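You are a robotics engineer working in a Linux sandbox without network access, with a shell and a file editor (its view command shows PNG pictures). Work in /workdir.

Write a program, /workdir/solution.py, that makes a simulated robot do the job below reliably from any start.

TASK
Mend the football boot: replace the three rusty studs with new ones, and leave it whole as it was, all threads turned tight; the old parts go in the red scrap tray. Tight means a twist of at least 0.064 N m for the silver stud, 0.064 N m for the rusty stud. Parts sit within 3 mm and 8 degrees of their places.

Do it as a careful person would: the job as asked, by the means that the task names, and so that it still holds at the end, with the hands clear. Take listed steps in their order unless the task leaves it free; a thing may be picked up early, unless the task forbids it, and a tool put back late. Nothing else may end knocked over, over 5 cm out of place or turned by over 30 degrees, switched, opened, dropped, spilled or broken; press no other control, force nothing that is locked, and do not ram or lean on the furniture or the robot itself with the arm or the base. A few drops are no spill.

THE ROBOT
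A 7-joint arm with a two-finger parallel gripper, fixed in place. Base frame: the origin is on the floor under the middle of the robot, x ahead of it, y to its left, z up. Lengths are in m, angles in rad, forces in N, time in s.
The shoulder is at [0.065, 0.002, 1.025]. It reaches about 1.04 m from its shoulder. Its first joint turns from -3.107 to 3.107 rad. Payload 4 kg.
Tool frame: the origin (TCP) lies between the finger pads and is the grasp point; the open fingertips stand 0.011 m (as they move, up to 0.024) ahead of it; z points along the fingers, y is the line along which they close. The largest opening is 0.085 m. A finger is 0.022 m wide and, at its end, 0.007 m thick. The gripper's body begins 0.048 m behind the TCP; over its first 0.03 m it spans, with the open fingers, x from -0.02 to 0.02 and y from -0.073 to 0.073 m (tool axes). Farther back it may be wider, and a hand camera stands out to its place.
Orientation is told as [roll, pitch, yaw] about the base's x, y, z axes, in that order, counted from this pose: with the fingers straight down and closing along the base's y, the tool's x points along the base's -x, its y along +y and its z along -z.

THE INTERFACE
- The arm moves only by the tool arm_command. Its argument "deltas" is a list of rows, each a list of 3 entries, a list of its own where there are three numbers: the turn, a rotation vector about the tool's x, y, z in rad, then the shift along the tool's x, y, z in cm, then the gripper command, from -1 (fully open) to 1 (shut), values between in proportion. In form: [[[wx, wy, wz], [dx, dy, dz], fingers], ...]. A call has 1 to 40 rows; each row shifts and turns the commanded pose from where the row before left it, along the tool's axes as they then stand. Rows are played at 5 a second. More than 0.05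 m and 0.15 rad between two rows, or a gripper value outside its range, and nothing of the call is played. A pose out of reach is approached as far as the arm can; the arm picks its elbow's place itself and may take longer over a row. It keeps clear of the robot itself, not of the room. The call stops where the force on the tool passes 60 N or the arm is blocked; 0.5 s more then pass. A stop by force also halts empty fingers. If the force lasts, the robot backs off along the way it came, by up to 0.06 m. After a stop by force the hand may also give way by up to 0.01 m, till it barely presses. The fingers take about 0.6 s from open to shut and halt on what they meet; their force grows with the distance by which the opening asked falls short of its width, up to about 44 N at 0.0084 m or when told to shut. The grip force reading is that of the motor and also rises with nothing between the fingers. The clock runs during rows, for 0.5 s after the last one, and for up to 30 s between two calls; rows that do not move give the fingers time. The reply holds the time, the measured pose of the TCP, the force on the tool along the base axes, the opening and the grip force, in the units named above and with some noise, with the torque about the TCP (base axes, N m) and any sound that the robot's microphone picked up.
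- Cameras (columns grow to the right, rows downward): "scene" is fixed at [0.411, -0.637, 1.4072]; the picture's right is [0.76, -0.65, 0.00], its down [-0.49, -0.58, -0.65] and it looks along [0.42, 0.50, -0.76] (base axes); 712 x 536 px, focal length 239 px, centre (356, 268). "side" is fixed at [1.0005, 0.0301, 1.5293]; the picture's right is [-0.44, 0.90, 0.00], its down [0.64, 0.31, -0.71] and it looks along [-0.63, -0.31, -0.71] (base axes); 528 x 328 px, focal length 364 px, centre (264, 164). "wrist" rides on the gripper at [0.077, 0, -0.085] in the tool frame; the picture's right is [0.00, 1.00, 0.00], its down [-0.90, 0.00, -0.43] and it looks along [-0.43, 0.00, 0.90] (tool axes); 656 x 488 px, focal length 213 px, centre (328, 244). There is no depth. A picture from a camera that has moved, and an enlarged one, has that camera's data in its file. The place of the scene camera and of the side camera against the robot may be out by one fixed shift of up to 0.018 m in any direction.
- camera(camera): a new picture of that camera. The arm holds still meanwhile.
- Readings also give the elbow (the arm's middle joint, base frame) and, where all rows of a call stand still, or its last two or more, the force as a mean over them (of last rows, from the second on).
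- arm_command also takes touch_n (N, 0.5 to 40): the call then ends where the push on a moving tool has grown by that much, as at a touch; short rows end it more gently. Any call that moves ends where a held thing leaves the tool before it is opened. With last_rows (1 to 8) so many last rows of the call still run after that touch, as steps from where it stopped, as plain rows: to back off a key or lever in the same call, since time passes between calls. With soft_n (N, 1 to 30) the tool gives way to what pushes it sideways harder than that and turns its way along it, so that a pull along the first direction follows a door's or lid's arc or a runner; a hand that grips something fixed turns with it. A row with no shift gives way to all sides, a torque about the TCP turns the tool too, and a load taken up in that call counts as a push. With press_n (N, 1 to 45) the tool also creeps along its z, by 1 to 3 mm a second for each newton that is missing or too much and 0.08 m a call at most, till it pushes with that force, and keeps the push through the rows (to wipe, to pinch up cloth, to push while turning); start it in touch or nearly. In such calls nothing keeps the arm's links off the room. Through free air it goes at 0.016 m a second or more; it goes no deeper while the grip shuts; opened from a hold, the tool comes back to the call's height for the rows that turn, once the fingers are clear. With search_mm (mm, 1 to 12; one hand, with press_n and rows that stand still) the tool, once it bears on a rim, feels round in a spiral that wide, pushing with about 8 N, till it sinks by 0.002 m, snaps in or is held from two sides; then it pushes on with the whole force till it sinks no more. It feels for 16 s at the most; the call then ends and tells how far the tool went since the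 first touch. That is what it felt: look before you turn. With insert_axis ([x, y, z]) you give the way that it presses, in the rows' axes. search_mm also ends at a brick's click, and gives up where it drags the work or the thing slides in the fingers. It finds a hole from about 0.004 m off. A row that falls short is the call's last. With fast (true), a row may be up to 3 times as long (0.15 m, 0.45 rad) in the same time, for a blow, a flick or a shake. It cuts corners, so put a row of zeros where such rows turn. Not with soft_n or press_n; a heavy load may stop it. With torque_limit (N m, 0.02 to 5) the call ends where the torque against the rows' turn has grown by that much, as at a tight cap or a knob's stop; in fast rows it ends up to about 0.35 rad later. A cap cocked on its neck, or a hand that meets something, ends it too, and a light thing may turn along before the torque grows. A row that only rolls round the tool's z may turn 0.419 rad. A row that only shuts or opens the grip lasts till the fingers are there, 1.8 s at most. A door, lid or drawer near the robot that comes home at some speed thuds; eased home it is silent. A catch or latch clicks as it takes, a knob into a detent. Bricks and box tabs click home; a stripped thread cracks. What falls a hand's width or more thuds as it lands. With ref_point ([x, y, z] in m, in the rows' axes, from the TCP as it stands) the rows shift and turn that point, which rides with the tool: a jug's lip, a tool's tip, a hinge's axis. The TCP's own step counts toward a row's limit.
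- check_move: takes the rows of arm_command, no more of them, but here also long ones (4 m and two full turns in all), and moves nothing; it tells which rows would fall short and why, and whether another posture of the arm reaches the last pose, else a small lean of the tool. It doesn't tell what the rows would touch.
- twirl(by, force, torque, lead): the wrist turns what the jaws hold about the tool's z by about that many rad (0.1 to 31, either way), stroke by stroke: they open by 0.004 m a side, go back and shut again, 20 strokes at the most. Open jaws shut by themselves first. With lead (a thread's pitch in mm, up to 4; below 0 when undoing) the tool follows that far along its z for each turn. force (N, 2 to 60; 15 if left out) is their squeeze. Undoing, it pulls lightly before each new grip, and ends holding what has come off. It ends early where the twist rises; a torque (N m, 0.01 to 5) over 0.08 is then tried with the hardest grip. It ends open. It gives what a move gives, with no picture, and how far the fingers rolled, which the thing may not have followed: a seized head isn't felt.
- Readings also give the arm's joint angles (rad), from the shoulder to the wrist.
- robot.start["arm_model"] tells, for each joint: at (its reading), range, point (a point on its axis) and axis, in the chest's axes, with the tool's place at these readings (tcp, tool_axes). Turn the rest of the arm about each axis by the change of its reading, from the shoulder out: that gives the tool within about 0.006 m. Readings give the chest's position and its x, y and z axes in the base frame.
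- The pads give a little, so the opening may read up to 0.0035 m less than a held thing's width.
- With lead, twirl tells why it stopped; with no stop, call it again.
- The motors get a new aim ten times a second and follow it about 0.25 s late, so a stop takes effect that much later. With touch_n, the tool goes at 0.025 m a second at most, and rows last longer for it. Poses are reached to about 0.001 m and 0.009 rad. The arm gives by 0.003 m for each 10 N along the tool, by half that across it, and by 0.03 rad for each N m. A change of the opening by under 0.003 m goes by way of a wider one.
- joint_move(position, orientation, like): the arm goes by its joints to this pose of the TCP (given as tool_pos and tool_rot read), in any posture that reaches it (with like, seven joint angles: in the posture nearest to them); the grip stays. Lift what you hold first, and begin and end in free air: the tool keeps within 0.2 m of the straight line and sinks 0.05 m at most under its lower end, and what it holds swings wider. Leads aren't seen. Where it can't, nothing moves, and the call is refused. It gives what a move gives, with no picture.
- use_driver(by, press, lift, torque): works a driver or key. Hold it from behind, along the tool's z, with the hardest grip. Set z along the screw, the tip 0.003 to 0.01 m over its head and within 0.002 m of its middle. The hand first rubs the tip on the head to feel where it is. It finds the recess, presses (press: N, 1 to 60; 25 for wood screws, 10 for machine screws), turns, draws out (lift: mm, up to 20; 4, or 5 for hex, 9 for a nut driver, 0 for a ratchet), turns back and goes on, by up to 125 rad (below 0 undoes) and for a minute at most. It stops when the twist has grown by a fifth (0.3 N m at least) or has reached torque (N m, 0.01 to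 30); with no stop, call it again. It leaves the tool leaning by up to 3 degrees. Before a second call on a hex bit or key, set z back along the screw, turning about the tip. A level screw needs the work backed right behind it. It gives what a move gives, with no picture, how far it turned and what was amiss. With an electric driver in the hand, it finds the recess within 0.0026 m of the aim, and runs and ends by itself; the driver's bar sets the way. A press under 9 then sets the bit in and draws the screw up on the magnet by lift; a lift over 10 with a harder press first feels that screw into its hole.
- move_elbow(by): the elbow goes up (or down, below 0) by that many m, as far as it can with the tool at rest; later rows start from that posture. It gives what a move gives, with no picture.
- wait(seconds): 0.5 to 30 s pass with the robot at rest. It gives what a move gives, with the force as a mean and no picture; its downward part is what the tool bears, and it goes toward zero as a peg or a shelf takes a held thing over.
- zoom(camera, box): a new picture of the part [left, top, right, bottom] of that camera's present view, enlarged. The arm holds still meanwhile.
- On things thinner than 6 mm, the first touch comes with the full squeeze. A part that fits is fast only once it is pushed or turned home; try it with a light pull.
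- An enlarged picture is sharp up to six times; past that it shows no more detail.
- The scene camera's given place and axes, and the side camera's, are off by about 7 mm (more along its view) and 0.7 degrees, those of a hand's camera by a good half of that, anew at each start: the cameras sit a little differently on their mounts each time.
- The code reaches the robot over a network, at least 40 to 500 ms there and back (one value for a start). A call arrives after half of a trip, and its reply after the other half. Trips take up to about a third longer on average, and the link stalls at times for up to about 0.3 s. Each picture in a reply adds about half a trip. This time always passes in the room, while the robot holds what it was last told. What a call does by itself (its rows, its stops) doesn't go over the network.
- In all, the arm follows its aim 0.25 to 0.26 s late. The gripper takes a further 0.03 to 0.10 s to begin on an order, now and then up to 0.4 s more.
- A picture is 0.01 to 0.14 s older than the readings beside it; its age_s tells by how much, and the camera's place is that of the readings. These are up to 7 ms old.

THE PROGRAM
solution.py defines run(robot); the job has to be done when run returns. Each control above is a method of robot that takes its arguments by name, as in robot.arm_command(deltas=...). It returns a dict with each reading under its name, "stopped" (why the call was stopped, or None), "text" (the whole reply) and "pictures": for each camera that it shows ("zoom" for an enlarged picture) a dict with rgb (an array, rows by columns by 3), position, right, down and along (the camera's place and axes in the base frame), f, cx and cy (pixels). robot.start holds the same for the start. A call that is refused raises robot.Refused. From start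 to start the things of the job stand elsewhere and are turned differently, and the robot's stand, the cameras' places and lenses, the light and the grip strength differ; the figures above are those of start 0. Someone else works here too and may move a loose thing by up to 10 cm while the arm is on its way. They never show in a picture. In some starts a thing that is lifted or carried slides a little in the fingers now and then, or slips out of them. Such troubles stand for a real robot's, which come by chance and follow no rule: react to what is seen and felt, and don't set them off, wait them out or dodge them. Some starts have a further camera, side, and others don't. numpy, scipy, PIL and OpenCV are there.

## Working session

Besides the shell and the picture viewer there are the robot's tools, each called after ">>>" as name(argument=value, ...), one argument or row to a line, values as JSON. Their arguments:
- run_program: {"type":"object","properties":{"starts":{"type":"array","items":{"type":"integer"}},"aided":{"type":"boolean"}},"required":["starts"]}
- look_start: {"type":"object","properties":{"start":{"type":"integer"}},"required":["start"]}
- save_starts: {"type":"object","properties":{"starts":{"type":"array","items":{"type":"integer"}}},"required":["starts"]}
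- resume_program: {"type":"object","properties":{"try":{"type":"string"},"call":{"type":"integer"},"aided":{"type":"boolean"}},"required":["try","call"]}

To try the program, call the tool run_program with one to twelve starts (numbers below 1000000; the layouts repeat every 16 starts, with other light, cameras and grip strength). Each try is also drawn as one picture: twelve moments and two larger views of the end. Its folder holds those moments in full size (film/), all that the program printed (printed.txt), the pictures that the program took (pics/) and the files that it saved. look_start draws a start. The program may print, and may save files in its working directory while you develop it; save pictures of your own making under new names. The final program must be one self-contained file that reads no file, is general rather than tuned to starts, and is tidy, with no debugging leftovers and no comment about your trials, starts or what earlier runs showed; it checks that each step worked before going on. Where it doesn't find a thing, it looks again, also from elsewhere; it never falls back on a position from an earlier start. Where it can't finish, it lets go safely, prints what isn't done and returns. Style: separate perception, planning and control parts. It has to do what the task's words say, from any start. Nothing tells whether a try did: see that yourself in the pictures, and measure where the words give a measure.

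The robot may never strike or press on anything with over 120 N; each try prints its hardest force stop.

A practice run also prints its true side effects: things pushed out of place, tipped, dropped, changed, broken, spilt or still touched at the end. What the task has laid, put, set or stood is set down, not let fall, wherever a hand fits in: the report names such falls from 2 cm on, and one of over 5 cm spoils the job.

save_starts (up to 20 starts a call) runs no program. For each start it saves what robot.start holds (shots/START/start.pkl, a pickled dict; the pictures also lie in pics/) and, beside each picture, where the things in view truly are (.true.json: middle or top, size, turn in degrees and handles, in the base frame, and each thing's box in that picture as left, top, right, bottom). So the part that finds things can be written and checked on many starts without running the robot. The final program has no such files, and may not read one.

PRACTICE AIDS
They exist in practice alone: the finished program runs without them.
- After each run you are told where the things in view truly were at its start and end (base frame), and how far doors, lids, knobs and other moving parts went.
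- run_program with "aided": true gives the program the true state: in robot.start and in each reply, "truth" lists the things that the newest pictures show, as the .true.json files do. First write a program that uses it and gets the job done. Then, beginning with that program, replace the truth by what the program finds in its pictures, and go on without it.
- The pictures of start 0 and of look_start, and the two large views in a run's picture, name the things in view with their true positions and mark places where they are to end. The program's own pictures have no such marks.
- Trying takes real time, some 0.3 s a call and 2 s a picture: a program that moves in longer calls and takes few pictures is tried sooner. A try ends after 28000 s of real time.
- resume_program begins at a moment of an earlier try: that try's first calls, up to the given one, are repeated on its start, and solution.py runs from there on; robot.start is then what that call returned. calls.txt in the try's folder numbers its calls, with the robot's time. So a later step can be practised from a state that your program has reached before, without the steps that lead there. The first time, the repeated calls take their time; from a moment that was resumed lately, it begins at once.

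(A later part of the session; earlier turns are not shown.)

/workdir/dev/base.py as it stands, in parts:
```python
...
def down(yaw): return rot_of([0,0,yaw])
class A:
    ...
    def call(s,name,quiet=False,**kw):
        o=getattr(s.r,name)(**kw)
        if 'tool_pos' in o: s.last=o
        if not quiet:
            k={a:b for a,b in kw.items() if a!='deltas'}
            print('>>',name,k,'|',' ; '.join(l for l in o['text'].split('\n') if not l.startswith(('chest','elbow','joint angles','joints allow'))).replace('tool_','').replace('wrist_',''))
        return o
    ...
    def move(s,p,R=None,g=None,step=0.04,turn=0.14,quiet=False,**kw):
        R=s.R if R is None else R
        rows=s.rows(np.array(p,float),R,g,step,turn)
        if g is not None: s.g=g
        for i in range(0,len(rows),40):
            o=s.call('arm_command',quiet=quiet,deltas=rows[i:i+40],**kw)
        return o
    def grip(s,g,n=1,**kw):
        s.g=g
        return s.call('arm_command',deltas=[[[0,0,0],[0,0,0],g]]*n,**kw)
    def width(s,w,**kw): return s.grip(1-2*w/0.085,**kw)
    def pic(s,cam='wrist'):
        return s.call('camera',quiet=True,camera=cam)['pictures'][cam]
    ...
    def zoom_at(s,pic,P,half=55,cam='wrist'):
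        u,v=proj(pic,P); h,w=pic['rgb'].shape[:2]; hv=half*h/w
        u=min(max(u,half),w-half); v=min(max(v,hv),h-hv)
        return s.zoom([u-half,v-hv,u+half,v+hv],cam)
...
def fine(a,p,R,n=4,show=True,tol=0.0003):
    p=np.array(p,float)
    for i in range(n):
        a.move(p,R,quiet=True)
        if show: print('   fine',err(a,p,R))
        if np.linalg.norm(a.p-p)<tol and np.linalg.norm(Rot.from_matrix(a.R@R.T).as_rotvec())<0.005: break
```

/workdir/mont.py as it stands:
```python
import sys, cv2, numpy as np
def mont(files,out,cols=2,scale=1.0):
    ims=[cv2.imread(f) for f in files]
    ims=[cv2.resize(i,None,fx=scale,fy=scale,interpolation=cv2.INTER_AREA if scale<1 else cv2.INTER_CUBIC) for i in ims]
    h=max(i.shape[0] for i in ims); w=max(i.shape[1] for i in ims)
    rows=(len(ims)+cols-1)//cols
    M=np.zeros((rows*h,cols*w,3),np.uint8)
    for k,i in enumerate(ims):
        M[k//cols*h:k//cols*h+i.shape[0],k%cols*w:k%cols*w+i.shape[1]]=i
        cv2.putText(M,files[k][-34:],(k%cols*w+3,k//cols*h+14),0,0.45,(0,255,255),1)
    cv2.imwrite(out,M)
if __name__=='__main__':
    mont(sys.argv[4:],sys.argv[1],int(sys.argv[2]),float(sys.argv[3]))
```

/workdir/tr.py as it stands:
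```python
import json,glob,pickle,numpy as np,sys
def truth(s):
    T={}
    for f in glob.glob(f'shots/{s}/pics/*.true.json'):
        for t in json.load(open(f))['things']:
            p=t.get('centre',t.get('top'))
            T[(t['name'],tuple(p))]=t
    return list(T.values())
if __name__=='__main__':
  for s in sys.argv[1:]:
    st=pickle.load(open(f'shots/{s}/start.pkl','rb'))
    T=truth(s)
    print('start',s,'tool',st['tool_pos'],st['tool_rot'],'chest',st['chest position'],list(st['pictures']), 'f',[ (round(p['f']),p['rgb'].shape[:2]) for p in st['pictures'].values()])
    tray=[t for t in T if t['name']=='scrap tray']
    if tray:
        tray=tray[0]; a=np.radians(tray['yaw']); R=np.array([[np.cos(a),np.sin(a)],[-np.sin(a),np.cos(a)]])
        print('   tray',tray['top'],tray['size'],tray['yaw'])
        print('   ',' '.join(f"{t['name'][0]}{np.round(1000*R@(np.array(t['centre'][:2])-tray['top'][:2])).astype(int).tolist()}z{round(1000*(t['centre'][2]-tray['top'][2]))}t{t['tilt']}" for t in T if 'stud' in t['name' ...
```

```bash
cd /workdir; D=$(ls -d runs/* | tail -1); echo $D; sed 's/the force on the tool changed.*//; s/; gripper_force[^;]*//; s/.size.*yaw/yaw/' $D/printed.txt | cut -c1-300 | head -17; python3 mont.py v/a.png 4 0.6 $(ls $D/pics/*zoom.png | tail -4)
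```

```text
runs/009_start0
>> arm_command {} | clock: 283.8 ; pos: [0.3731, -0.445, 0.7866] ; rot: [-0.003, -0.007, -0.791] ; force: [-0.3, -0.1, -0.6] ; mean force: [0.21, -0.27, 0.13] ; torque: [-0.03, -0.01, 0.0] ; grip_width: 0.0191 
>> arm_command {} | clock: 285.5 ; pos: [0.3745, -0.4448, 0.951] ; rot: [-0.002, 0.0, -0.78] ; force: [0.1, 0.0, 0.3] ; torque: [0.01, -0.03, 0.01] ; grip_width: 0.0191 
>> arm_command {} | clock: 286.7 ; pos: [0.4774, -0.4289, 0.9492] ; rot: [0.002, -0.002, -0.783] ; force: [0.2, 0.0, -0.4] ; torque: [-0.01, -0.01, 0.04] ; grip_width: 0.0191 
off 0.004 ([4.7, 0.8, 0.3], [-2.0, 6.0, -6.0])
>> arm_command {'touch_n': 3} | clock: 292.0 ; pos: [0.482, -0.4296, 0.9144] ; rot: [-0.006, 0.003, -0.791] ; force: [-0.4, 1.0, 0.8] ; torque: [0.05, -0.03, -0.01] ; grip_width: 0.0191 ; stopped in row 6: 
>> wait {'seconds': 0.5} | clock: 293.2 ; pos: [0.482, -0.4296, 0.9144] ; rot: [-0.006, 0.003, -0.791] ; force: [-0.2, -0.1, -0.1] ; mean force: [0.1, 0.33, 0.14] ; torque: [-0.02, 0.0, -0.01] ; grip_width: 0.0191 
{'name': 'silver stud', 'centre': [0.482, -0.43, 0.893], yaw': 109.0, 'tilt': 2, 'foot_top_z': [0.881, 0.906]}
off 0.0025 ([1.6, -0.1, 0.1], [5.0, -1.0, 3.0])
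>> arm_command {'touch_n': 3} | clock: 299.8 ; pos: [0.479, -0.4295, 0.9131] ; rot: [0.002, 0.005, -0.783] ; force: [-2.6, -2.3, 0.9] ; torque: [-0.16, 0.0, 0.01] ; grip_width: 0.0182 ; stopped in row 7: 
>> wait {'seconds': 0.5} | clock: 301.0 ; pos: [0.4789, -0.4294, 0.9131] ; rot: [0.002, 0.004, -0.783] ; force: [-2.1, -1.7, 0.2] ; mean force: [-2.08, -1.68, 0.3] ; torque: [-0.05, 0.02, -0.02] ; grip_width: 0.0182 
{'name': 'silver stud', 'centre': [0.478, -0.429, 0.892], yaw': 116.0, 'tilt': 0, 'foot_top_z': [0.88, 0.904]}
off 0.0015 ([1.6, -0.6, -0.5], [-4.0, 1.0, 5.0])
>> arm_command {'touch_n': 3} | clock: 307.5 ; pos: [0.4792, -0.429, 0.9131] ; rot: [-0.004, 0.0, -0.78] ; force: [-0.3, 1.0, 0.2] ; torque: [0.05, 0.01, 0.02] ; grip_width: 0.0182 ; stopped in row 6: 
>> wait {'seconds': 0.5} | clock: 308.7 ; pos: [0.4792, -0.429, 0.9131] ; rot: [-0.004, 0.0, -0.78] ; force: [-0.4, 1.0, 0.6] ; mean force: [-1.67, 0.83, -0.06] ; torque: [0.04, 0.02, 0.02] ; grip_width: 0.0182 
{'name': 'silver stud', 'centre': [0.478, -0.429, 0.892], yaw': 116.0, 'tilt': 0, 'foot_top_z': [0.88, 0.904]}
off 0.0 ([0.3, 0.0, -0.2], [3.0, -0.0, -4.0])
>> arm_command {'touch_n': 3} | clock: 314.1 ; pos: [0.4784, -0.429, 0.9151] ; rot: [0.003, 0.0, -0.789] ; force: [0.3, -0.6, -1.6] ; torque: [0.04, -0.01, 0.03] ; grip_width: 0.0182 ; stopped in row 5: 
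```

View /workdir/v/a.png

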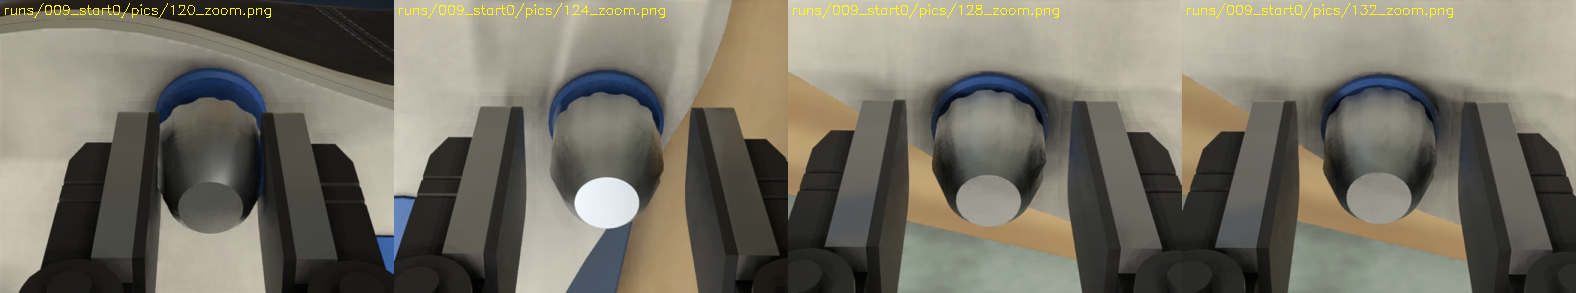

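```bash
cd /workdir; tail -1 runs/009_start0/calls.txt; cat > dev/e7.py <<'E'
def near(a,P): return min([t for t in a.last['truth'] if 'stud' in t['name']],key=lambda t:np.linalg.norm(np.array(t['centre'])-P))
def tq(a,n=5):
    v=[a.last['torque'][2]]
    for i in range(n): a.pic() if False else a.call('arm_command',quiet=True,deltas=[[[0,0,0],[0,0,0],a.g]]); v.append(a.last['torque'][2])
    return round(float(np.mean(v)),3)
def sweep(a,P,step,n):
    for i in range(n):
        o=a.call('arm_command',quiet=True,deltas=[[[0,0,step],[0,0,0],1]])
        s=[l for l in o['text'].split('\n') if 'sound' in l or 'stop' in l]
        t=tq(a,3); a.pic(); th=near(a,P)
        print(a.last['tool_rot'][2],'tz',t,th['yaw'],th['centre'],'boot yaw',near(a,[0.578,-0.344,0.887])['yaw'],s)
def run(robot):
    a=A(robot)
    P=np.array([0.477,-0.426,0.887])
    a.grip(1); print(a.last['joint angles'])
    sweep(a,P,0.07,12)
    a.width(0.03)
    a.move(a.p+[0,0,0.04],quiet=True)
    P=np.array([0.47,-0.501,0.887]); R=a.R; R=down(a.last['tool_rot'][2]+0.5)
    a.move(np.r_[P[:2],0.95],R,quiet=True)
    fine(a,np.r_[P[:2],0.908],R,show=False,tol=0.0007)
    a.grip(1)
    sweep(a,P,0.07,5)
    sweep(a,P,-0.07,12)
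E
cat dev/base.py dev/e7.py > solution.py
```

```text
115 488.6 s zoom
```

>>> resume_program(
  try="009_start0",
  call=115,
  aided=true,
)

```text
start 0: the program ran to its end; ended at 602 s after 151 calls; force stops 0; side effects: boot stud3 is still touched; picture: runs/010_start0/film.png
truly, at the start (base frame, m): silver stud middle [0.374, -0.445, 0.766], turned 108.0 degrees; silver stud middle [0.619, -0.475, 0.766], turned -112.0 degrees; silver stud middle [0.416, -0.664, 0.766], turned 81.0 degrees; silver stud middle [0.474, -0.507, 0.887], turned -135.0 degrees; silver stud middle [0.579, -0.347, 0.887], turned -135.0 degrees; silver stud middle [0.607, -0.375, 0.887], turned -135.0 degrees; rusty stud middle [0.48, -0.432, 0.887], turned -135.0 degrees; rusty stud middle [0.523, -0.475, 0.887], turned -135.0 degrees; rusty stud middle [0.446, -0.479, 0.887], turned -135.0 degrees; scrap tray top [0.693, -0.233, 0.758], turned -135.0 degrees
truly, at the end (base frame, m): silver stud middle [0.478, -0.426, 0.887], turned 114.0 degrees; silver stud middle [0.619, -0.475, 0.766], turned -112.0 degrees; silver stud middle [0.416, -0.664, 0.766], turned 81.0 degrees; silver stud middle [0.47, -0.501, 0.887], turned -87.0 degrees; silver stud middle [0.579, -0.344, 0.887], turned -136.0 degrees; silver stud middle [0.606, -0.373, 0.887], turned -136.0 degrees; rusty stud middle [0.693, -0.233, 0.77], turned 38.0 degrees; rusty stud middle [0.52, -0.471, 0.887], turned -136.0 degrees; rusty stud middle [0.443, -0.472, 0.887], turned -136.0 degrees; scrap tray top [0.693, -0.234, 0.758], turned -135.0 degrees; football boot middle [0.524, -0.423, 0.817], turned -136.0 degrees; boot kit board middle [0.513, -0.414, 0.752], turned -135.0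 degrees; black heel top piece middle [0.283, -0.788, 0.759], turned -45.0 degrees; red scrap tray middle [0.693, -0.234, 0.768], turned -135.0 degrees; left-foot cork filler middle [0.358, -0.863, 0.757], turned -45.0 degrees; orange heel lift middle [0.222, -0.842, 0.758], turned -45.0 degrees
 0.9095] ; rot: [-0.018, 0.002, 2.327] ; force: [1.1, -0.1, -0.1] ; mean force: [-0.05, 0.24, 0.32] ; torque: [0.0, -0.04, -0.01] ; grip_width: 0.0182 ; gripper_force: 43.4
[1.822, -1.127, 1.785, 1.136, 1.068, 1.567, -0.585]
2.262 tz 0.193 114.0 [0.477, -0.427, 0.887] boot yaw -136.0 []
2.198 tz 0.388 114.0 [0.477, -0.427, 0.887] boot yaw -136.0 []
2.128 tz 0.31 114.0 [0.477, -0.427, 0.887] boot yaw -136.0 []
2.053 tz 0.302 114.0 [0.477, -0.427, 0.887] boot yaw -136.0 []
1.986 tz 0.237 114.0 [0.477, -0.427, 0.887] boot yaw -136.0 []
1.913 tz 0.145 114.0 [0.477, -0.427, 0.887] boot yaw -136.0 []
1.839 tz 0.085 114.0 [0.477, -0.427, 0.887] boot yaw -136.0 []
1.773 tz 0.22 114.0 [0.477, -0.427, 0.887] boot yaw -136.0 []
1.709 tz 0.348 114.0 [0.477, -0.427, 0.887] boot yaw -136.0 []
1.642 tz 0.415 114.0 [0.477, -0.427, 0.887] boot yaw -136.0 []
1.566 tz 0.275 114.0 [0.477, -0.427, 0.887] boot yaw -136.0 []
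1.492 tz 0.21 114.0 [0.477, -0.427, 0.887] boot yaw -136.0 []
>> arm_command {} | clock: 533.4 ; pos: [0.4772, -0.4268, 0.9095] ; rot: [-0.012, -0.014, 1.484] ; force: [0.4, -0.7, 1.0] ; mean force: [-0.07, -0.05, 0.09] ; torque: [0.0, 0.02, 0.01] ; grip_width: 0.0297 ; gripper_force: 0.1
>> arm_command {} | clock: 538.2 ; pos: [0.4699, -0.5013, 0.9081] ; rot: [0.002, 0.0, 1.983] ; force: [-0.6, 0.0, -0.8] ; mean force: [-0.75, 0.37, 0.24] ; torque: [0.03, 0.01, -0.07] ; grip_width: 0.0185 ; gripper_force: 44.1
1.923 tz 0.32 -137.0 [0.47, -0.501, 0.887] boot yaw -136.0 []
1.855 tz 0.285 -137.0 [0.47, -0.501, 0.887] boot yaw -136.0 []
1.779 tz 0.215 -137.0 [0.47, -0.501, 0.887] boot yaw -136.0 []
1.709 tz 0.135 -137.0 [0.47, -0.501, 0.887] boot yaw -136.0 []
1.635 tz 0.083 -137.0 [0.47, -0.501, 0.887] boot yaw -136.0 []
1.698 tz -0.085 -133.0 [0.47, -0.501, 0.887] boot yaw -136.0 []
1.769 tz -0.085 -129.0 [0.47, -0.501, 0.887] boot yaw -136.0 []
1.843 tz -0.077 -125.0 [0.47, -0.501, 0.887] boot yaw -136.0 []
1.908 tz -0.083 -121.0 [0.47, -0.501, 0.887] boot yaw -136.0 []
1.984 tz -0.037 -116.0 [0.47, -0.501, 0.887] boot yaw -136.0 []
2.054 tz -0.018 -112.0 [0.47, -0.501, 0.887] boot yaw -136.0 []
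2.12 tz 0.005 -108.0 [0.47, -0.501, 0.887] boot yaw -136.0 []
2.194 tz 0.0 -104.0 [0.47, -0.501, 0.887] boot yaw -136.0 []
2.258 tz -0.018 -100.0 [0.47, -0.501, 0.887] boot yaw -136.0 []
2.332 tz -0.002 -96.0 [0.47, -0.501, 0.887] boot yaw -136.0 []
2.407 tz 0.0 -91.0 [0.47, -0.501, 0.887] boot yaw -136.0 []
2.47 tz 0.0 -87.0 [0.47, -0.501, 0.887] boot yaw -136.0 []
```

```bash
cd /workdir; D=$(ls -d runs/* | tail -1); echo $D; cut -c1-200 $D/printed.txt | head -8
```

```text
runs/010_start0
>> arm_command {} | clock: 487.4 ; pos: [0.4776, -0.4272, 0.9095] ; rot: [-0.018, 0.002, 2.327] ; force: [1.1, -0.1, -0.1] ; mean force: [-0.05, 0.24, 0.32] ; torque: [0.0, -0.04, -0.01] ; grip_width:
[1.822, -1.127, 1.785, 1.136, 1.068, 1.567, -0.585]
2.262 tz 0.193 114.0 [0.477, -0.427, 0.887] boot yaw -136.0 []
2.198 tz 0.388 114.0 [0.477, -0.427, 0.887] boot yaw -136.0 []
2.128 tz 0.31 114.0 [0.477, -0.427, 0.887] boot yaw -136.0 []
2.053 tz 0.302 114.0 [0.477, -0.427, 0.887] boot yaw -136.0 []
1.986 tz 0.237 114.0 [0.477, -0.427, 0.887] boot yaw -136.0 []
1.913 tz 0.145 114.0 [0.477, -0.427, 0.887] boot yaw -136.0 []
```

```bash
cd /workdir
python3 - <<'E'
import sys; sys.path.insert(0,'.')
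from tr import truth
import numpy as np,pickle
m=pickle.load(open('shots/0/start.pkl','rb'))['arm_model']
P=np.array(m['point']); print(np.linalg.norm(P[3]-P[1]),np.linalg.norm(P[5]-P[3]),np.linalg.norm(np.array(m['tcp'])-P[5]))
for s in range(16):
    o=[]
    for t in truth(s):
        p=np.array(t.get('centre',t.get('top'))); 
        if t['name']=='silver stud' and p[2]>0.8: continue
        z=p[2]+(0.021 if 'stud' in t['name'] else 0.036)
        r=np.hypot(p[0]-0.06,p[1]); o.append(t['name'][:2]+':%d'%(1000*(np.sqrt(0.735**2-(z+0.3095-1.0248)**2)-r)))
    print(s,sorted(o))
E
cat > dev/e8.py <<'E'
MP=np.array([0.077,0,-0.085]); MA=np.array([[0,1,0],[-0.9028,0,-0.43],[-0.43,0,0.9028]])
def nominal(a):
    R=a.R; return dict(position=a.p+R@MP,right=R@MA[0],down=R@MA[1],along=R@MA[2],f=212.9,cx=328.,cy=244.,rgb=np.zeros((488,656,3)))
def pose_look(P,yaw,lean_y,lean_x,dist,up=0.25):
    R=down(yaw)@Rot.from_rotvec([lean_x,lean_y,0]).as_matrix()
    ray=MA[2]-up*MA[1]; ray/=np.linalg.norm(ray)
    return P-R@(MP+dist*ray),R
def run(robot):
    a=A(robot); rec=[]
    T=robot.start['truth']
    def keep(tag,pic): rec.append(dict(tag=tag,pic=pic,truth=a.last['truth'],p=a.p,R=a.R,w=a.last['grip_width']))
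    on=[np.array(t['centre']) for t in T if 'stud' in t['name'] and t['centre'][2]>0.85]
    c=np.mean(on,0); yaw=math.atan2(c[1],c[0]-0.06)
    p,R=pose_look(c,yaw,0.3,0,0.30,0.1); a.move(p,R); keep('over',a.pic()); print(a.last['truth'])
    for k,(dy,ly,lx,d) in enumerate([(0,0.1,0,0.19),(0,0.6,0,0.19),(1.0,0.25,0.3,0.19),(-1.0,0.25,-0.3,0.19),(0,0,0,0.19)]):
        p,R=pose_look(c,yaw+dy,ly,lx,d); a.move(p,R); keep('cal',a.zoom_at(nominal(a),c,half=170))
    for cam in ('scene','side'):
        pc=robot.start['pictures'][cam]
        keep(cam+'_boot',a.zoom_at(pc,c-[0,0,0.06],half=70,cam=cam))
        keep(cam+'_hand',a.zoom_at(pc,a.p+[0,0,0.1],half=80,cam=cam))
    p,R=pose_look(c-[0,0,0.06],yaw,0.9,0,0.22,0.1); a.move(p,R); keep('low',a.pic())
    pickle.dump(rec,open('rec.pkl','wb'))
E
cat dev/base.py dev/e8.py > solution.py
```

```text
0.4207993702466771 0.3144239971757881 0.30950016155084636
0 ['ru:106', 'ru:45', 'ru:94', 'sc:56', 'si:-2', 'si:-21', 'si:186']
1 ['bo:218', 'fo:189', 're:166', 'ru:142', 'ru:185', 'ru:203', 'sc:167', 'si:112', 'si:70', 'si:91']
2 ['fo:156', 'ru:113', 'ru:160', 'ru:174', 'sc:120', 'si:290', 'si:34', 'si:41']
3 ['bl:23', 'bo:212', 'fo:183', 'ru:144', 'ru:197', 'ru:204', 'sc:119', 'si:115', 'si:189', 'si:96']
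4 ['ru:106', 'ru:45', 'ru:94', 'sc:56', 'si:197', 'si:215', 'si:30']
5 ['fo:234', 'ru:184', 'ru:219', 'ru:243', 'sc:233', 'si:142', 'si:25', 'si:319']
6 ['ru:145', 'ru:197', 'ru:205', 'sc:127', 'si:112', 'si:74', 'si:94']
7 ['ru:106', 'ru:45', 'ru:94', 'sc:56', 'si:134', 'si:157', 'si:196']
8 ['fo:139', 're:99', 'ru:144', 'ru:156', 'ru:95', 'sc:100', 'si:236', 'si:275', 'si:78']
9 ['ru:106', 'ru:45', 'ru:94', 'sc:56', 'si:-17', 'si:0', 'si:94']
10 ['ru:104', 'ru:43', 'ru:86', 'sc:75', 'si:123', 'si:187', 'si:7']
11 ['ru:147', 'ru:155', 'ru:94', 'sc:77', 'si:107', 'si:246', 'si:69']
12 ['bo:268', 'fo:239', 'ru:192', 'ru:233', 'ru:253', 'sc:116', 'si:285', 'si:370', 'si:90']
13 ['ru:-6', 'ru:38', 'ru:53', 'sc:28', 'si:123', 'si:159', 'si:31']
14 ['ru:105', 'ru:44', 'ru:97', 'sc:34', 'si:-12', 'si:118', 'si:3']
15 ['bl:46', 'bo:203', 'fo:174', 'ru:138', 'ru:196', 'ru:198', 'sc:91', 'si:105', 'si:247', 'si:309']
```

>>> run_program(
  starts=[5,13,6,10],
  aided=true,
)

```text
start 5: the program ran to its end; ended at 20 s after 18 calls; force stops 0; side effects: none; picture: runs/011_start5/film.png
truly, at the start (base frame, m): silver stud middle [0.409, -0.474, 0.766], turned 8.0 degrees; silver stud middle [0.132, -0.704, 0.749], turned 136.0 degrees; silver stud middle [0.178, -0.395, 0.766], turned -79.0 degrees; silver stud middle [0.298, -0.472, 0.887], turned -135.0 degrees; silver stud middle [0.402, -0.312, 0.887], turned -135.0 degrees; silver stud middle [0.431, -0.34, 0.887], turned -135.0 degrees; rusty stud middle [0.303, -0.397, 0.887], turned -135.0 degrees; rusty stud middle [0.346, -0.44, 0.887], turned -135.0 degrees; rusty stud middle [0.269, -0.443, 0.887], turned -135.0 degrees; scrap tray top [0.516, -0.198, 0.758], turned -135.0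 degrees; football boot middle [0.35, -0.392, 0.817], turned -135.0 degrees
truly, at the end (base frame, m): silver stud middle [0.409, -0.474, 0.766], turned 8.0 degrees; silver stud middle [0.132, -0.704, 0.749], turned 136.0 degrees; silver stud middle [0.178, -0.395, 0.766], turned -79.0 degrees; silver stud middle [0.298, -0.472, 0.887], turned -135.0 degrees; silver stud middle [0.402, -0.312, 0.887], turned -135.0 degrees; silver stud middle [0.431, -0.34, 0.887], turned -135.0 degrees; rusty stud middle [0.303, -0.397, 0.887], turned -135.0 degrees; rusty stud middle [0.346, -0.44, 0.887], turned -135.0 degrees; rusty stud middle [0.269, -0.443, 0.887], turned -135.0 degrees; scrap tray top [0.516, -0.198, 0.758], turned -135.0 degrees; football boot middle [0.35, -0.392, 0.817], turned -135.0 degrees; boot kit board middle [0.336, -0.378, 0.752], turned -135.0 degrees; red scrap tray middle [0.516, -0.198, 0.768], turned -135.0 degrees; black heel top piece middle [0.106, -0.753, 0.759], turned -45.0 degrees
0.887], 'size': [0.019, 0.019, 0.024], 'yaw': -135.0, 'tilt': 0, 'foot_top_z': [0.875, 0.899]}, {'name': 'rusty stud', 'centre': [0.303, -0.397, 0.887], 'size': [0.019, 0.019, 0.024], 'yaw': -135.0, 'tilt': 0, 'foot_top_z': [0.875, 0.899]}, {'name': 'rusty stud', 'centre': [0.346, -0.44, 0.887], 'size': [0.019, 0.019, 0.024], 'yaw': -135.0, 'tilt': 0, 'foot_top_z': [0.875, 0.899]}, {'name': 'rusty stud', 'centre': [0.269, -0.443, 0.887], 'size': [0.019, 0.019, 0.024], 'yaw': -135.0, 'tilt': 0, 'foot_top_z': [0.875, 0.899]}, {'name': 'scrap tray', 'top': [0.516, -0.198, 0.758], 'size': [0.124, 0.104], 'yaw': -135.0}, {'name': 'football boot', 'centre': [0.35, -0.392, 0.817], 'size': [0.28, 0.12, 0.127], 'yaw': -135.0, 'tilt': 0, 'foot_top_z': [0.754, 0.881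]}, {'name': 'boot kit board', 'centre': [0.336, -0.378, 0.752], 'size': [0.72, 0.3, 0.024], 'yaw': -135.0, 'tilt': 0, 'foot_top_z': [0.74, 0.764]}, {'name': 'red scrap tray', 'centre': [0.516, -0.198, 0.768], 'size': [0.13, 0.11, 0.028], 'yaw': -135.0, 'tilt': 0, 'foot_top_z': [0.754, 0.782]}]
>> arm_command {} | clock: 4.7 ; pos: [0.3721, -0.4406, 0.9841] ; rot: [-0.002, 0.1, -0.962] ; force: [0.4, 0.6, 0.1] ; torque: [-0.01, -0.04, -0.01] ; grip_width: 0.0853 ; gripper_force: 0.0
>> arm_command {} | clock: 6.5 ; pos: [0.3845, -0.4609, 0.9606] ; rot: [-0.002, 0.401, -0.956] ; force: [-0.9, -0.1, -0.9] ; torque: [0.01, -0.01, 0.02] ; grip_width: 0.0853 ; gripper_force: 0.1 ; out of reach, approached as far as the arm can: row 3 (row 3: joint 6, 7 at its end (1 is at the shoulder); short by 0.008 m and 0.07 rad)
>> arm_command {} | clock: 9.1 ; pos: [0.4022, -0.3694, 0.9712] ; rot: [-0.302, 0.239, 0.009] ; force: [-0.2, 0.4, -0.1] ; torque: [-0.02, 0.02, -0.01] ; grip_width: 0.0853 ; gripper_force: 0.0
>> arm_command {} | clock: 13.2 ; pos: [0.2918, -0.4485, 0.9726] ; rot: [0.297, 0.239, -1.928] ; force: [-0.3, -0.1, -0.8] ; torque: [0.01, -0.01, 0.01] ; grip_width: 0.0853 ; gripper_force: 0.1
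>> arm_command {} | clock: 15.8 ; pos: [0.3629, -0.4324, 0.9875] ; rot: [0.007, 0.0, -0.96] ; force: [0.3, -0.7, 0.0] ; torque: [0.01, 0.01, 0.0] ; grip_width: 0.0853 ; gripper_force: 0.0
>> arm_command {} | clock: 19.2 ; pos: [0.3785, -0.4538, 0.9492] ; rot: [0.007, 0.415, -0.955] ; force: [0.0, 0.7, -0.6] ; torque: [-0.03, -0.02, -0.01] ; grip_width: 0.0853 ; gripper_force: 0.0 ; out of reach, approached as far as the arm can: row 4 (row 4: joint 6 at its end (1 is at the shoulder); short by 0.012 m and 0.105 rad)

start 13: the program ran to its end; ended at 15 s after 18 calls; force stops 0; side effects: none; picture: runs/011_start13/film.png
truly, at the start (base frame, m): silver stud middle [0.382, -0.473, 0.766], turned -83.0 degrees; silver stud middle [0.276, -0.568, 0.766], turned 17.0 degrees; silver stud middle [0.263, -0.67, 0.766], turned -154.0 degrees; silver stud middle [0.474, -0.578, 0.887], turned -135.0 degrees; silver stud middle [0.579, -0.418, 0.887], turned -135.0 degrees; silver stud middle [0.607, -0.446, 0.887], turned -135.0 degrees; rusty stud middle [0.48, -0.503, 0.887], turned -135.0 degrees; rusty stud middle [0.523, -0.546, 0.887], turned -135.0 degrees; rusty stud middle [0.446, -0.549, 0.887], turned -135.0 degrees; scrap tray top [0.693, -0.304, 0.758], turned -135.0 degrees
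truly, at the end (base frame, m): silver stud middle [0.382, -0.473, 0.766], turned -83.0 degrees; silver stud middle [0.276, -0.568, 0.766], turned 17.0 degrees; silver stud middle [0.263, -0.67, 0.766], turned -154.0 degrees; silver stud middle [0.474, -0.578, 0.887], turned -135.0 degrees; silver stud middle [0.579, -0.418, 0.887], turned -135.0 degrees; silver stud middle [0.607, -0.446, 0.887], turned -135.0 degrees; rusty stud middle [0.48, -0.503, 0.887], turned -135.0 degrees; rusty stud middle [0.523, -0.546, 0.887], turned -135.0 degrees; rusty stud middle [0.446, -0.549, 0.887], turned -135.0 degrees; scrap tray top [0.693, -0.304, 0.758], turned -135.0 degrees; football boot middle [0.527, -0.499, 0.817], turned -135.0 degrees; boot kit board middle [0.513, -0.484, 0.752], turned -135.0 degrees; red scrap tray middle [0.693, -0.304, 0.768], turned -135.0 degrees
tre': [0.446, -0.549, 0.887], 'size': [0.019, 0.019, 0.024], 'yaw': -135.0, 'tilt': 0, 'foot_top_z': [0.875, 0.899]}, {'name': 'scrap tray', 'top': [0.693, -0.304, 0.758], 'size': [0.124, 0.104], 'yaw': -135.0}, {'name': 'football boot', 'centre': [0.527, -0.499, 0.817], 'size': [0.28, 0.12, 0.127], 'yaw': -135.0, 'tilt': 0, 'foot_top_z': [0.754, 0.881]}, {'name': 'boot kit board', 'centre': [0.513, -0.484, 0.752], 'size': [0.72, 0.3, 0.024], 'yaw': -135.0, 'tilt': 0, 'foot_top_z': [0.74, 0.764]}, {'name': 'red scrap tray', 'centre': [0.693, -0.304, 0.768], 'size': [0.13, 0.11, 0.028], 'yaw': -135.0, 'tilt': 0, 'foot_top_z': [0.754, 0.782]}]
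>> arm_command {} | clock: 5.5 ; pos: [0.5122, -0.367, 1.0782] ; rot: [0.021, 0.153, -0.555] ; force: [-1.7, 0.4, -0.3] ; torque: [0.04, 0.02, 0.01] ; grip_width: 0.0852 ; gripper_force: 0.0 ; out of reach, approached as far as the arm can: row 1 (row 1: joint 6 at its end (1 is at the shoulder); short by 0.01 m and 0.017 rad)
>> arm_command {} | clock: 6.8 ; pos: [0.5139, -0.3754, 1.0719] ; rot: [0.021, 0.15, -0.567] ; force: [-0.5, 1.2, 0.3] ; torque: [0.01, -0.02, 0.0] ; grip_width: 0.0852 ; gripper_force: 0.1 ; out of reach, approached as far as the arm can: row 1 (row 1: joint 6, 7 at its end (1 is at the shoulder); short by 0.025 m and 0.07 rad)
>> arm_command {} | clock: 9.2 ; pos: [0.5739, -0.4695, 0.9729] ; rot: [-0.305, 0.248, 0.126] ; force: [-0.1, 0.6, 0.7] ; torque: [0.03, 0.02, -0.02] ; grip_width: 0.0852 ; gripper_force: 0.1
>> arm_command {} | clock: 11.3 ; pos: [0.5583, -0.4806, 0.9713] ; rot: [-0.243, 0.167, -0.126] ; force: [0.0, -0.5, 0.2] ; torque: [0.06, 0.0, 0.02] ; grip_width: 0.0852 ; gripper_force: 0.1 ; out of reach, approached as far as the arm can: row 3 (row 3: joint 4 at its end (1 is at the shoulder); short by 0.006 m and 0.087 rad)
>> arm_command {} | clock: 12.6 ; pos: [0.5568, -0.4824, 0.9718] ; rot: [-0.237, 0.152, -0.159] ; force: [-0.7, 1.3, 0.5] ; torque: [-0.02, -0.01, -0.02] ; grip_width: 0.0852 ; gripper_force: 0.0 ; out of reach, approached as far as the arm can: row 1 (row 1: joint 4 at its end (1 is at the shoulder); short by 0.008 m and 0.105 rad)
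>> arm_command {} | clock: 14.8 ; pos: [0.5559, -0.4825, 0.9707] ; rot: [-0.237, 0.152, -0.167] ; force: [0.3, 0.5, 0.9] ; torque: [-0.02, 0.02, -0.02] ; grip_width: 0.0852 ; gripper_force: 0.0 ; out of reach, approached as far as the arm can: row 1 (row 1: joint 4 at its end (1 is at the shoulder); short by 0.015 m and 0.14 rad)

start 6: the program ran to its end; ended at 23 s after 18 calls; force stops 0; side effects: none; picture: runs/011_start6/film.png
truly, at the start (base frame, m): silver stud middle [0.697, 0.167, 0.752], turned -86.0 degrees; silver stud middle [0.689, 0.112, 0.749], turned 21.0 degrees; silver stud middle [0.496, 0.439, 0.766], turned 63.0 degrees; silver stud middle [0.472, 0.368, 0.887], turned -45.0 degrees; silver stud middle [0.312, 0.473, 0.887], turned -45.0 degrees; silver stud middle [0.34, 0.501, 0.887], turned -45.0 degrees; rusty stud middle [0.397, 0.374, 0.887], turned -45.0 degrees; rusty stud middle [0.44, 0.417, 0.887], turned -45.0 degrees; rusty stud middle [0.443, 0.34, 0.887], turned -45.0 degrees; scrap tray top [0.198, 0.587, 0.758], turned -45.0 degrees
truly, at the end (base frame, m): silver stud middle [0.697, 0.167, 0.752], turned -86.0 degrees; silver stud middle [0.689, 0.112, 0.749], turned 21.0 degrees; silver stud middle [0.496, 0.439, 0.766], turned 63.0 degrees; silver stud middle [0.472, 0.368, 0.887], turned -45.0 degrees; silver stud middle [0.312, 0.473, 0.887], turned -45.0 degrees; silver stud middle [0.34, 0.501, 0.887], turned -45.0 degrees; rusty stud middle [0.397, 0.374, 0.887], turned -45.0 degrees; rusty stud middle [0.44, 0.417, 0.887], turned -45.0 degrees; rusty stud middle [0.443, 0.34, 0.887], turned -45.0 degrees; scrap tray top [0.198, 0.587, 0.758], turned -45.0 degrees; football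 boot middle [0.392, 0.421, 0.817], turned -45.0 degrees; boot kit board middle [0.378, 0.407, 0.752], turned -45.0 degrees; red scrap tray middle [0.198, 0.587, 0.768], turned -45.0 degrees
e': 'rusty stud', 'centre': [0.397, 0.374, 0.887], 'size': [0.019, 0.019, 0.024], 'yaw': -45.0, 'tilt': 0, 'foot_top_z': [0.875, 0.899]}, {'name': 'rusty stud', 'centre': [0.44, 0.417, 0.887], 'size': [0.019, 0.019, 0.024], 'yaw': -45.0, 'tilt': 0, 'foot_top_z': [0.875, 0.899]}, {'name': 'rusty stud', 'centre': [0.443, 0.34, 0.887], 'size': [0.019, 0.019, 0.024], 'yaw': -45.0, 'tilt': 0, 'foot_top_z': [0.875, 0.899]}, {'name': 'scrap tray', 'top': [0.198, 0.587, 0.758], 'size': [0.124, 0.104], 'yaw': -45.0}, {'name': 'football boot', 'centre': [0.392, 0.421, 0.817], 'size': [0.28, 0.12, 0.127], 'yaw': -45.0, 'tilt': 0, 'foot_top_z': [0.754, 0.881]}, {'name': 'boot kit board', 'centre': [0.378, 0.407, 0.752], 'size': [0.72, 0.3, 0.024], 'yaw': -45.0, 'tilt': 0, 'foot_top_z': [0.74, 0.764]}, {'name': 'red scrap tray', 'centre': [0.198, 0.587, 0.768], 'size': [0.13, 0.11, 0.028], 'yaw': -45.0, 'tilt': 0, 'foot_top_z': [0.754, 0.782]}]
>> arm_command {} | clock: 8.9 ; pos: [0.4304, 0.4512, 0.9837] ; rot: [0.0, 0.098, 0.881] ; force: [0.7, -0.1, 0.7] ; torque: [0.03, 0.06, 0.03] ; grip_width: 0.085 ; gripper_force: 0.0
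>> arm_command {} | clock: 10.7 ; pos: [0.4407, 0.4613, 0.9692] ; rot: [0.004, 0.285, 0.883] ; force: [-0.4, -0.7, 0.5] ; torque: [0.0, 0.02, -0.03] ; grip_width: 0.085 ; gripper_force: 0.0 ; out of reach, approached as far as the arm can: row 2 (row 2: joint 6, 7 at its end (1 is at the shoulder); short by 0.007 m and 0.052 rad)
>> arm_command {} | clock: 13.1 ; pos: [0.3703, 0.4621, 0.9692] ; rot: [-0.255, 0.232, 1.655] ; force: [0.3, -0.5, 0.7] ; torque: [-0.01, 0.01, 0.0] ; grip_width: 0.085 ; gripper_force: 0.1 ; out of reach, approached as far as the arm can: row 7 (row 7: joint 6, 7 at its end (1 is at the shoulder); short by 0.004 m and 0.07 rad)
>> arm_command {} | clock: 16.9 ; pos: [0.458, 0.3771, 0.9712] ; rot: [0.306, 0.253, -0.084] ; force: [0.2, 1.0, -0.3] ; torque: [0.01, 0.01, 0.0] ; grip_width: 0.085 ; gripper_force: 0.1
>> arm_command {} | clock: 19.5 ; pos: [0.427, 0.4413, 0.9879] ; rot: [-0.005, -0.004, 0.881] ; force: [-0.1, -0.7, -0.7] ; torque: [0.0, 0.02, 0.0] ; grip_width: 0.085 ; gripper_force: 0.1
>> arm_command {} | clock: 22.6 ; pos: [0.4385, 0.4567, 0.9592] ; rot: [0.0, 0.295, 0.88] ; force: [-0.8, 0.1, -0.1] ; torque: [-0.03, 0.05, -0.04] ; grip_width: 0.085 ; gripper_force: 0.0 ; out of reach, approached as far as the arm can: row 3 (row 3: joint 6 at its end (1 is at the shoulder); short by 0.01 m and 0.087 rad)

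start 10: the program ran to its end; ended at 16 s after 18 calls; force stops 0; side effects: none; picture: runs/011_start10/film.png
truly, at the start (base frame, m): silver stud middle [0.291, -0.562, 0.766], turned -62.0 degrees; silver stud middle [0.588, -0.496, 0.766], turned -77.0 degrees; silver stud middle [0.279, -0.498, 0.766], turned -163.0 degrees; silver stud middle [0.439, -0.542, 0.887], turned -135.0 degrees; silver stud middle [0.544, -0.382, 0.887], turned -135.0 degrees; silver stud middle [0.572, -0.411, 0.887], turned -135.0 degrees; rusty stud middle [0.445, -0.467, 0.887], turned -135.0 degrees; rusty stud middle [0.488, -0.51, 0.887], turned -135.0 degrees; rusty stud middle [0.411, -0.514, 0.887], turned -135.0 degrees; scrap tray top [0.658, -0.269, 0.758], turned -135.0 degrees
truly, at the end (base frame, m): silver stud middle [0.291, -0.562, 0.766], turned -62.0 degrees; silver stud middle [0.588, -0.496, 0.766], turned -77.0 degrees; silver stud middle [0.279, -0.498, 0.766], turned -163.0 degrees; silver stud middle [0.439, -0.542, 0.887], turned -135.0 degrees; silver stud middle [0.544, -0.382, 0.887], turned -135.0 degrees; silver stud middle [0.572, -0.411, 0.887], turned -135.0 degrees; rusty stud middle [0.445, -0.467, 0.887], turned -135.0 degrees; rusty stud middle [0.488, -0.51, 0.887], turned -135.0 degrees; rusty stud middle [0.411, -0.514, 0.887], turned -135.0 degrees; scrap tray top [0.658, -0.269, 0.758], turned -135.0 degrees; football boot middle [0.491, -0.463, 0.817], turned -135.0 degrees; boot kit board middle [0.477, -0.449, 0.752], turned -135.0 degrees; red scrap tray middle [0.658, -0.269, 0.768], turned -135.0 degrees
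: [0.488, -0.51, 0.887], 'size': [0.019, 0.019, 0.024], 'yaw': -135.0, 'tilt': 0, 'foot_top_z': [0.875, 0.899]}, {'name': 'rusty stud', 'centre': [0.411, -0.514, 0.887], 'size': [0.019, 0.019, 0.024], 'yaw': -135.0, 'tilt': 0, 'foot_top_z': [0.875, 0.899]}, {'name': 'scrap tray', 'top': [0.658, -0.269, 0.758], 'size': [0.124, 0.104], 'yaw': -135.0}, {'name': 'football boot', 'centre': [0.491, -0.463, 0.817], 'size': [0.28, 0.12, 0.127], 'yaw': -135.0, 'tilt': 0, 'foot_top_z': [0.754, 0.881]}, {'name': 'boot kit board', 'centre': [0.477, -0.449, 0.752], 'size': [0.72, 0.3, 0.024], 'yaw': -135.0, 'tilt': 0, 'foot_top_z': [0.74, 0.764]}, {'name': 'red scrap tray', 'centre': [0.658, -0.269, 0.768], 'size': [0.13, 0.11, 0.028], 'yaw': -135.0, 'tilt': 0, 'foot_top_z': [0.754, 0.782]}]
>> arm_command {} | clock: 4.6 ; pos: [0.488, -0.4406, 1.0412] ; rot: [0.01, 0.136, -0.702] ; force: [-0.5, 0.5, 0.1] ; torque: [-0.01, 0.01, -0.01] ; grip_width: 0.0851 ; gripper_force: 0.0 ; out of reach, approached as far as the arm can: row 4 (row 4: joint 6, 7 at its end (1 is at the shoulder); short by 0.024 m and 0.035 rad)
>> arm_command {} | clock: 5.6 ; pos: [0.4881, -0.441, 1.0401] ; rot: [0.009, 0.134, -0.702] ; force: [-0.2, 0.0, -0.6] ; torque: [0.01, -0.02, 0.03] ; grip_width: 0.0851 ; gripper_force: 0.0 ; out of reach, approached as far as the arm can: row 1 (row 1: joint 6, 7 at its end (1 is at the shoulder); short by 0.035 m and 0.122 rad)
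>> arm_command {} | clock: 7.8 ; pos: [0.5413, -0.4331, 0.971] ; rot: [-0.302, 0.248, 0.122] ; force: [0.6, -0.4, 0.4] ; torque: [0.03, -0.06, -0.03] ; grip_width: 0.0851 ; gripper_force: 0.0
>> arm_command {} | clock: 12.2 ; pos: [0.4725, -0.4919, 0.9695] ; rot: [0.113, 0.1, -1.142] ; force: [-0.4, -0.1, 0.7] ; torque: [0.01, 0.0, -0.03] ; grip_width: 0.0851 ; gripper_force: 0.1 ; out of reach, approached as far as the arm can: row 11 (row 11: joint 6, 7 at its end (1 is at the shoulder); short by 0.005 m and 0.07 rad)
>> arm_command {} | clock: 13.6 ; pos: [0.5092, -0.4991, 0.9875] ; rot: [0.003, 0.0, -0.832] ; force: [-0.2, -0.1, -0.7] ; torque: [0.05, 0.0, 0.0] ; grip_width: 0.0851 ; gripper_force: 0.0
>> arm_command {} | clock: 15.4 ; pos: [0.5096, -0.5, 0.9836] ; rot: [0.002, 0.028, -0.836] ; force: [0.0, 0.2, 0.5] ; torque: [0.0, 0.01, -0.01] ; grip_width: 0.0851 ; gripper_force: 0.0 ; out of reach, approached as far as the arm can: row 1 (row 1: joint 7 at its end (1 is at the shoulder); short by 0.011 m and 0.087 rad)
```

```bash
cd /workdir; ls -l --time-style=full-iso runs/*/printed.txt | tail -4; ls runs/011*; grep -v '^>>' runs/011*/printed.txt | tr '}' '\n' | grep -v 'stud' | cut -c1-200; grep -o 'out of reach.*' runs/01[1-4]*/printed.txt | cut -c1-200
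```

```text
-rw-r--r-- 1 agent agent 3878 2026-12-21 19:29:27.374077443 +0000 runs/011_start10/printed.txt
-rw-r--r-- 1 agent agent 4017 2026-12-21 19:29:28.658077509 +0000 runs/011_start13/printed.txt
-rw-r--r-- 1 agent agent 3606 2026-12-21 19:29:29.686077562 +0000 runs/011_start5/printed.txt
-rw-r--r-- 1 agent agent 3702 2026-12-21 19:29:32.566077710 +0000 runs/011_start6/printed.txt
runs/011_start10:
calls.txt
film
film.png
pics
printed.txt
rec.pkl
solution.py

runs/011_start13:
calls.txt
film
film.png
pics
printed.txt
rec.pkl
solution.py

runs/011_start5:
calls.txt
film
film.png
pics
printed.txt
rec.pkl
solution.py

runs/011_start6:
calls.txt
film
film.png
pics
printed.txt
rec.pkl
solution.py
, {'name': 'scrap tray', 'top': [0.658, -0.269, 0.758], 'size': [0.124, 0.104], 'yaw': -135.0
, {'name': 'football boot', 'centre': [0.491, -0.463, 0.817], 'size': [0.28, 0.12, 0.127], 'yaw': -135.0, 'tilt': 0, 'foot_top_z': [0.754, 0.881]
, {'name': 'boot kit board', 'centre': [0.477, -0.449, 0.752], 'size': [0.72, 0.3, 0.024], 'yaw': -135.0, 'tilt': 0, 'foot_top_z': [0.74, 0.764]
, {'name': 'red scrap tray', 'centre': [0.658, -0.269, 0.768], 'size': [0.13, 0.11, 0.028], 'yaw': -135.0, 'tilt': 0, 'foot_top_z': [0.754, 0.782]
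]
, {'name': 'scrap tray', 'top': [0.693, -0.304, 0.758], 'size': [0.124, 0.104], 'yaw': -135.0
, {'name': 'football boot', 'centre': [0.527, -0.499, 0.817], 'size': [0.28, 0.12, 0.127], 'yaw': -135.0, 'tilt': 0, 'foot_top_z': [0.754, 0.881]
, {'name': 'boot kit board', 'centre': [0.513, -0.484, 0.752], 'size': [0.72, 0.3, 0.024], 'yaw': -135.0, 'tilt': 0, 'foot_top_z': [0.74, 0.764]
, {'name': 'red scrap tray', 'centre': [0.693, -0.304, 0.768], 'size': [0.13, 0.11, 0.028], 'yaw': -135.0, 'tilt': 0, 'foot_top_z': [0.754, 0.782]
]
, {'name': 'scrap tray', 'top': [0.516, -0.198, 0.758], 'size': [0.124, 0.104], 'yaw': -135.0
, {'name': 'football boot', 'centre': [0.35, -0.392, 0.817], 'size': [0.28, 0.12, 0.127], 'yaw': -135.0, 'tilt': 0, 'foot_top_z': [0.754, 0.881]
, {'name': 'boot kit board', 'centre': [0.336, -0.378, 0.752], 'size': [0.72, 0.3, 0.024], 'yaw': -135.0, 'tilt': 0, 'foot_top_z': [0.74, 0.764]
, {'name': 'red scrap tray', 'centre': [0.516, -0.198, 0.768], 'size': [0.13, 0.11, 0.028], 'yaw': -135.0, 'tilt': 0, 'foot_top_z': [0.754, 0.782]
]
, {'name': 'scrap tray', 'top': [0.198, 0.587, 0.758], 'size': [0.124, 0.104], 'yaw': -45.0
, {'name': 'football boot', 'centre': [0.392, 0.421, 0.817], 'size': [0.28, 0.12, 0.127], 'yaw': -45.0, 'tilt': 0, 'foot_top_z': [0.754, 0.881]
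, {'name': 'boot kit board', 'centre': [0.378, 0.407, 0.752], 'size': [0.72, 0.3, 0.024], 'yaw': -45.0, 'tilt': 0, 'foot_top_z': [0.74, 0.764]
, {'name': 'red scrap tray', 'centre': [0.198, 0.587, 0.768], 'size': [0.13, 0.11, 0.028], 'yaw': -45.0, 'tilt': 0, 'foot_top_z': [0.754, 0.782]
]
runs/011_start10/printed.txt:out of reach, approached as far as the arm can: row 8 (row 8: joint 6 at its end (1 is at the shoulder); short by 0.035 m and 0.07 rad)
runs/011_start10/printed.txt:out of reach, approached as far as the arm can: row 4 (row 4: joint 6, 7 at its end (1 is at the shoulder); short by 0.024 m and 0.035 rad)
runs/011_start10/printed.txt:out of reach, approached as far as the arm can: row 1 (row 1: joint 6, 7 at its end (1 is at the shoulder); short by 0.035 m and 0.122 rad)
runs/011_start10/printed.txt:out of reach, approached as far as the arm can: row 11 (row 11: joint 6, 7 at its end (1 is at the shoulder); short by 0.005 m and 0.07 rad)
runs/011_start10/printed.txt:out of reach, approached as far as the arm can: row 1 (row 1: joint 7 at its end (1 is at the shoulder); short by 0.011 m and 0.087 rad)
runs/011_start13/printed.txt:out of reach, approached as far as the arm can: row 9 (row 9: joint 6 at its end (1 is at the shoulder); short by 0.04 m and 0.07 rad)
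runs/011_start13/printed.txt:out of reach, approached as far as the arm can: row 1 (row 1: joint 6 at its end (1 is at the shoulder); short by 0.01 m and 0.017 rad)
runs/011_start13/printed.txt:out of reach, approached as far as the arm can: row 1 (row 1: joint 6, 7 at its end (1 is at the shoulder); short by 0.025 m and 0.07 rad)
runs/011_start13/printed.txt:out of reach, approached as far as the arm can: row 3 (row 3: joint 4 at its end (1 is at the shoulder); short by 0.006 m and 0.087 rad)
runs/011_start13/printed.txt:out of reach, approached as far as the arm can: row 1 (row 1: joint 4 at its end (1 is at the shoulder); short by 0.008 m and 0.105 rad)
runs/011_start13/printed.txt:out of reach, approached as far as the arm can: row 1 (row 1: joint 4 at its end (1 is at the shoulder); short by 0.015 m and 0.14 rad)
runs/011_start5/printed.txt:out of reach, approached as far as the arm can: row 8 (row 8: joint 6, 7 at its end (1 is at the shoulder); short by 0.006 m and 0.017 rad)
runs/011_start5/printed.txt:out of reach, approached as far as the arm can: row 3 (row 3: joint 6, 7 at its end (1 is at the shoulder); short by 0.008 m and 0.07 rad)
runs/011_start5/printed.txt:out of reach, approached as far as the arm can: row 4 (row 4: joint 6 at its end (1 is at the shoulder); short by 0.012 m and 0.105 rad)
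runs/011_start6/printed.txt:out of reach, approached as far as the arm can: row 10 (row 10: joint 6, 7 at its end (1 is at the shoulder); short by 0.019 m and 0.052 rad)
runs/011_start6/printed.txt:out of reach, approached as far as the arm can: row 2 (row 2: joint 6, 7 at its end (1 is at the shoulder); short by 0.007 m and 0.052 rad)
runs/011_start6/printed.txt:out of reach, approached as far as the arm can: row 7 (row 7: joint 6, 7 at its end (1 is at the shoulder); short by 0.004 m and 0.07 rad)
runs/011_start6/printed.txt:out of reach, approached as far as the arm can: row 3 (row 3: joint 6 at its end (1 is at the shoulder); short by 0.01 m and 0.087 rad)
```

```bash
cd /workdir
python3 - <<'E'
import pickle,cv2,numpy as np
ims=[]
for s,tags in ((5,['side_boot','side_hand']),(13,['side_boot','scene_hand']),(6,['scene_hand']),(10,['scene_hand'])):
    rec=pickle.load(open(f'runs/011_start{s}/rec.pkl','rb'))
    for r in rec:
        if r['tag'] in tags: cv2.imwrite(f'v/t{len(ims)}.png',r['pic']['rgb'][...,::-1]); ims.append(f'v/t{len(ims)}.png')
from mont import mont
mont(ims,'v/a.png',3,0.85)
for s in range(0,32,2): 
    st=pickle.load(open(f'shots/{s}/start.pkl','rb')); print(st['joint angles'],end=' ')
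E
```

```text
[1.937, -0.492, 1.216, 1.552, 0.468, 1.752, 2.468] [0.024, 0.262, -0.534, 1.194, 0.134, 1.719, 2.618] [-1.47, 0.133, 0.007, 1.606, -0.002, 1.403, -1.665] [1.99, -0.414, 1.262, 1.482, 0.403, 1.775, 2.473] [0.817, 0.576, 1.634, 1.522, -0.578, 1.646, -2.361] [-0.229, 0.014, 0.124, 1.44, -0.002, 1.688, -2.789] [-0.283, 0.229, 0.401, 1.299, -0.089, 1.632, -2.473] [-1.634, 0.147, 0.012, 1.471, -0.002, 1.525, -1.496] [-1.178, 0.323, 0.372, 1.36, -0.115, 1.48, -1.599] [-0.778, 0.171, 0.045, 1.529, -0.007, 1.442, -2.32] [-1.316, 0.101, 0.017, 1.438, -0.002, 1.602, -1.808] [0.068, 0.489, -0.607, 1.147, 0.272, 1.581, 2.525] [-1.41, 0.117, 0.005, 1.557, 0.0, 1.468, -1.726] [-1.665, 0.15, 0.007, 1.459, -0.002, 1.531, -1.47] [-1.098, 0.321, 0.384, 1.372, -0.119, 1.471, -1.667] [-0.093, 0.304, 0.586, 1.379, -0.166, 1.506, -2.473] 
```

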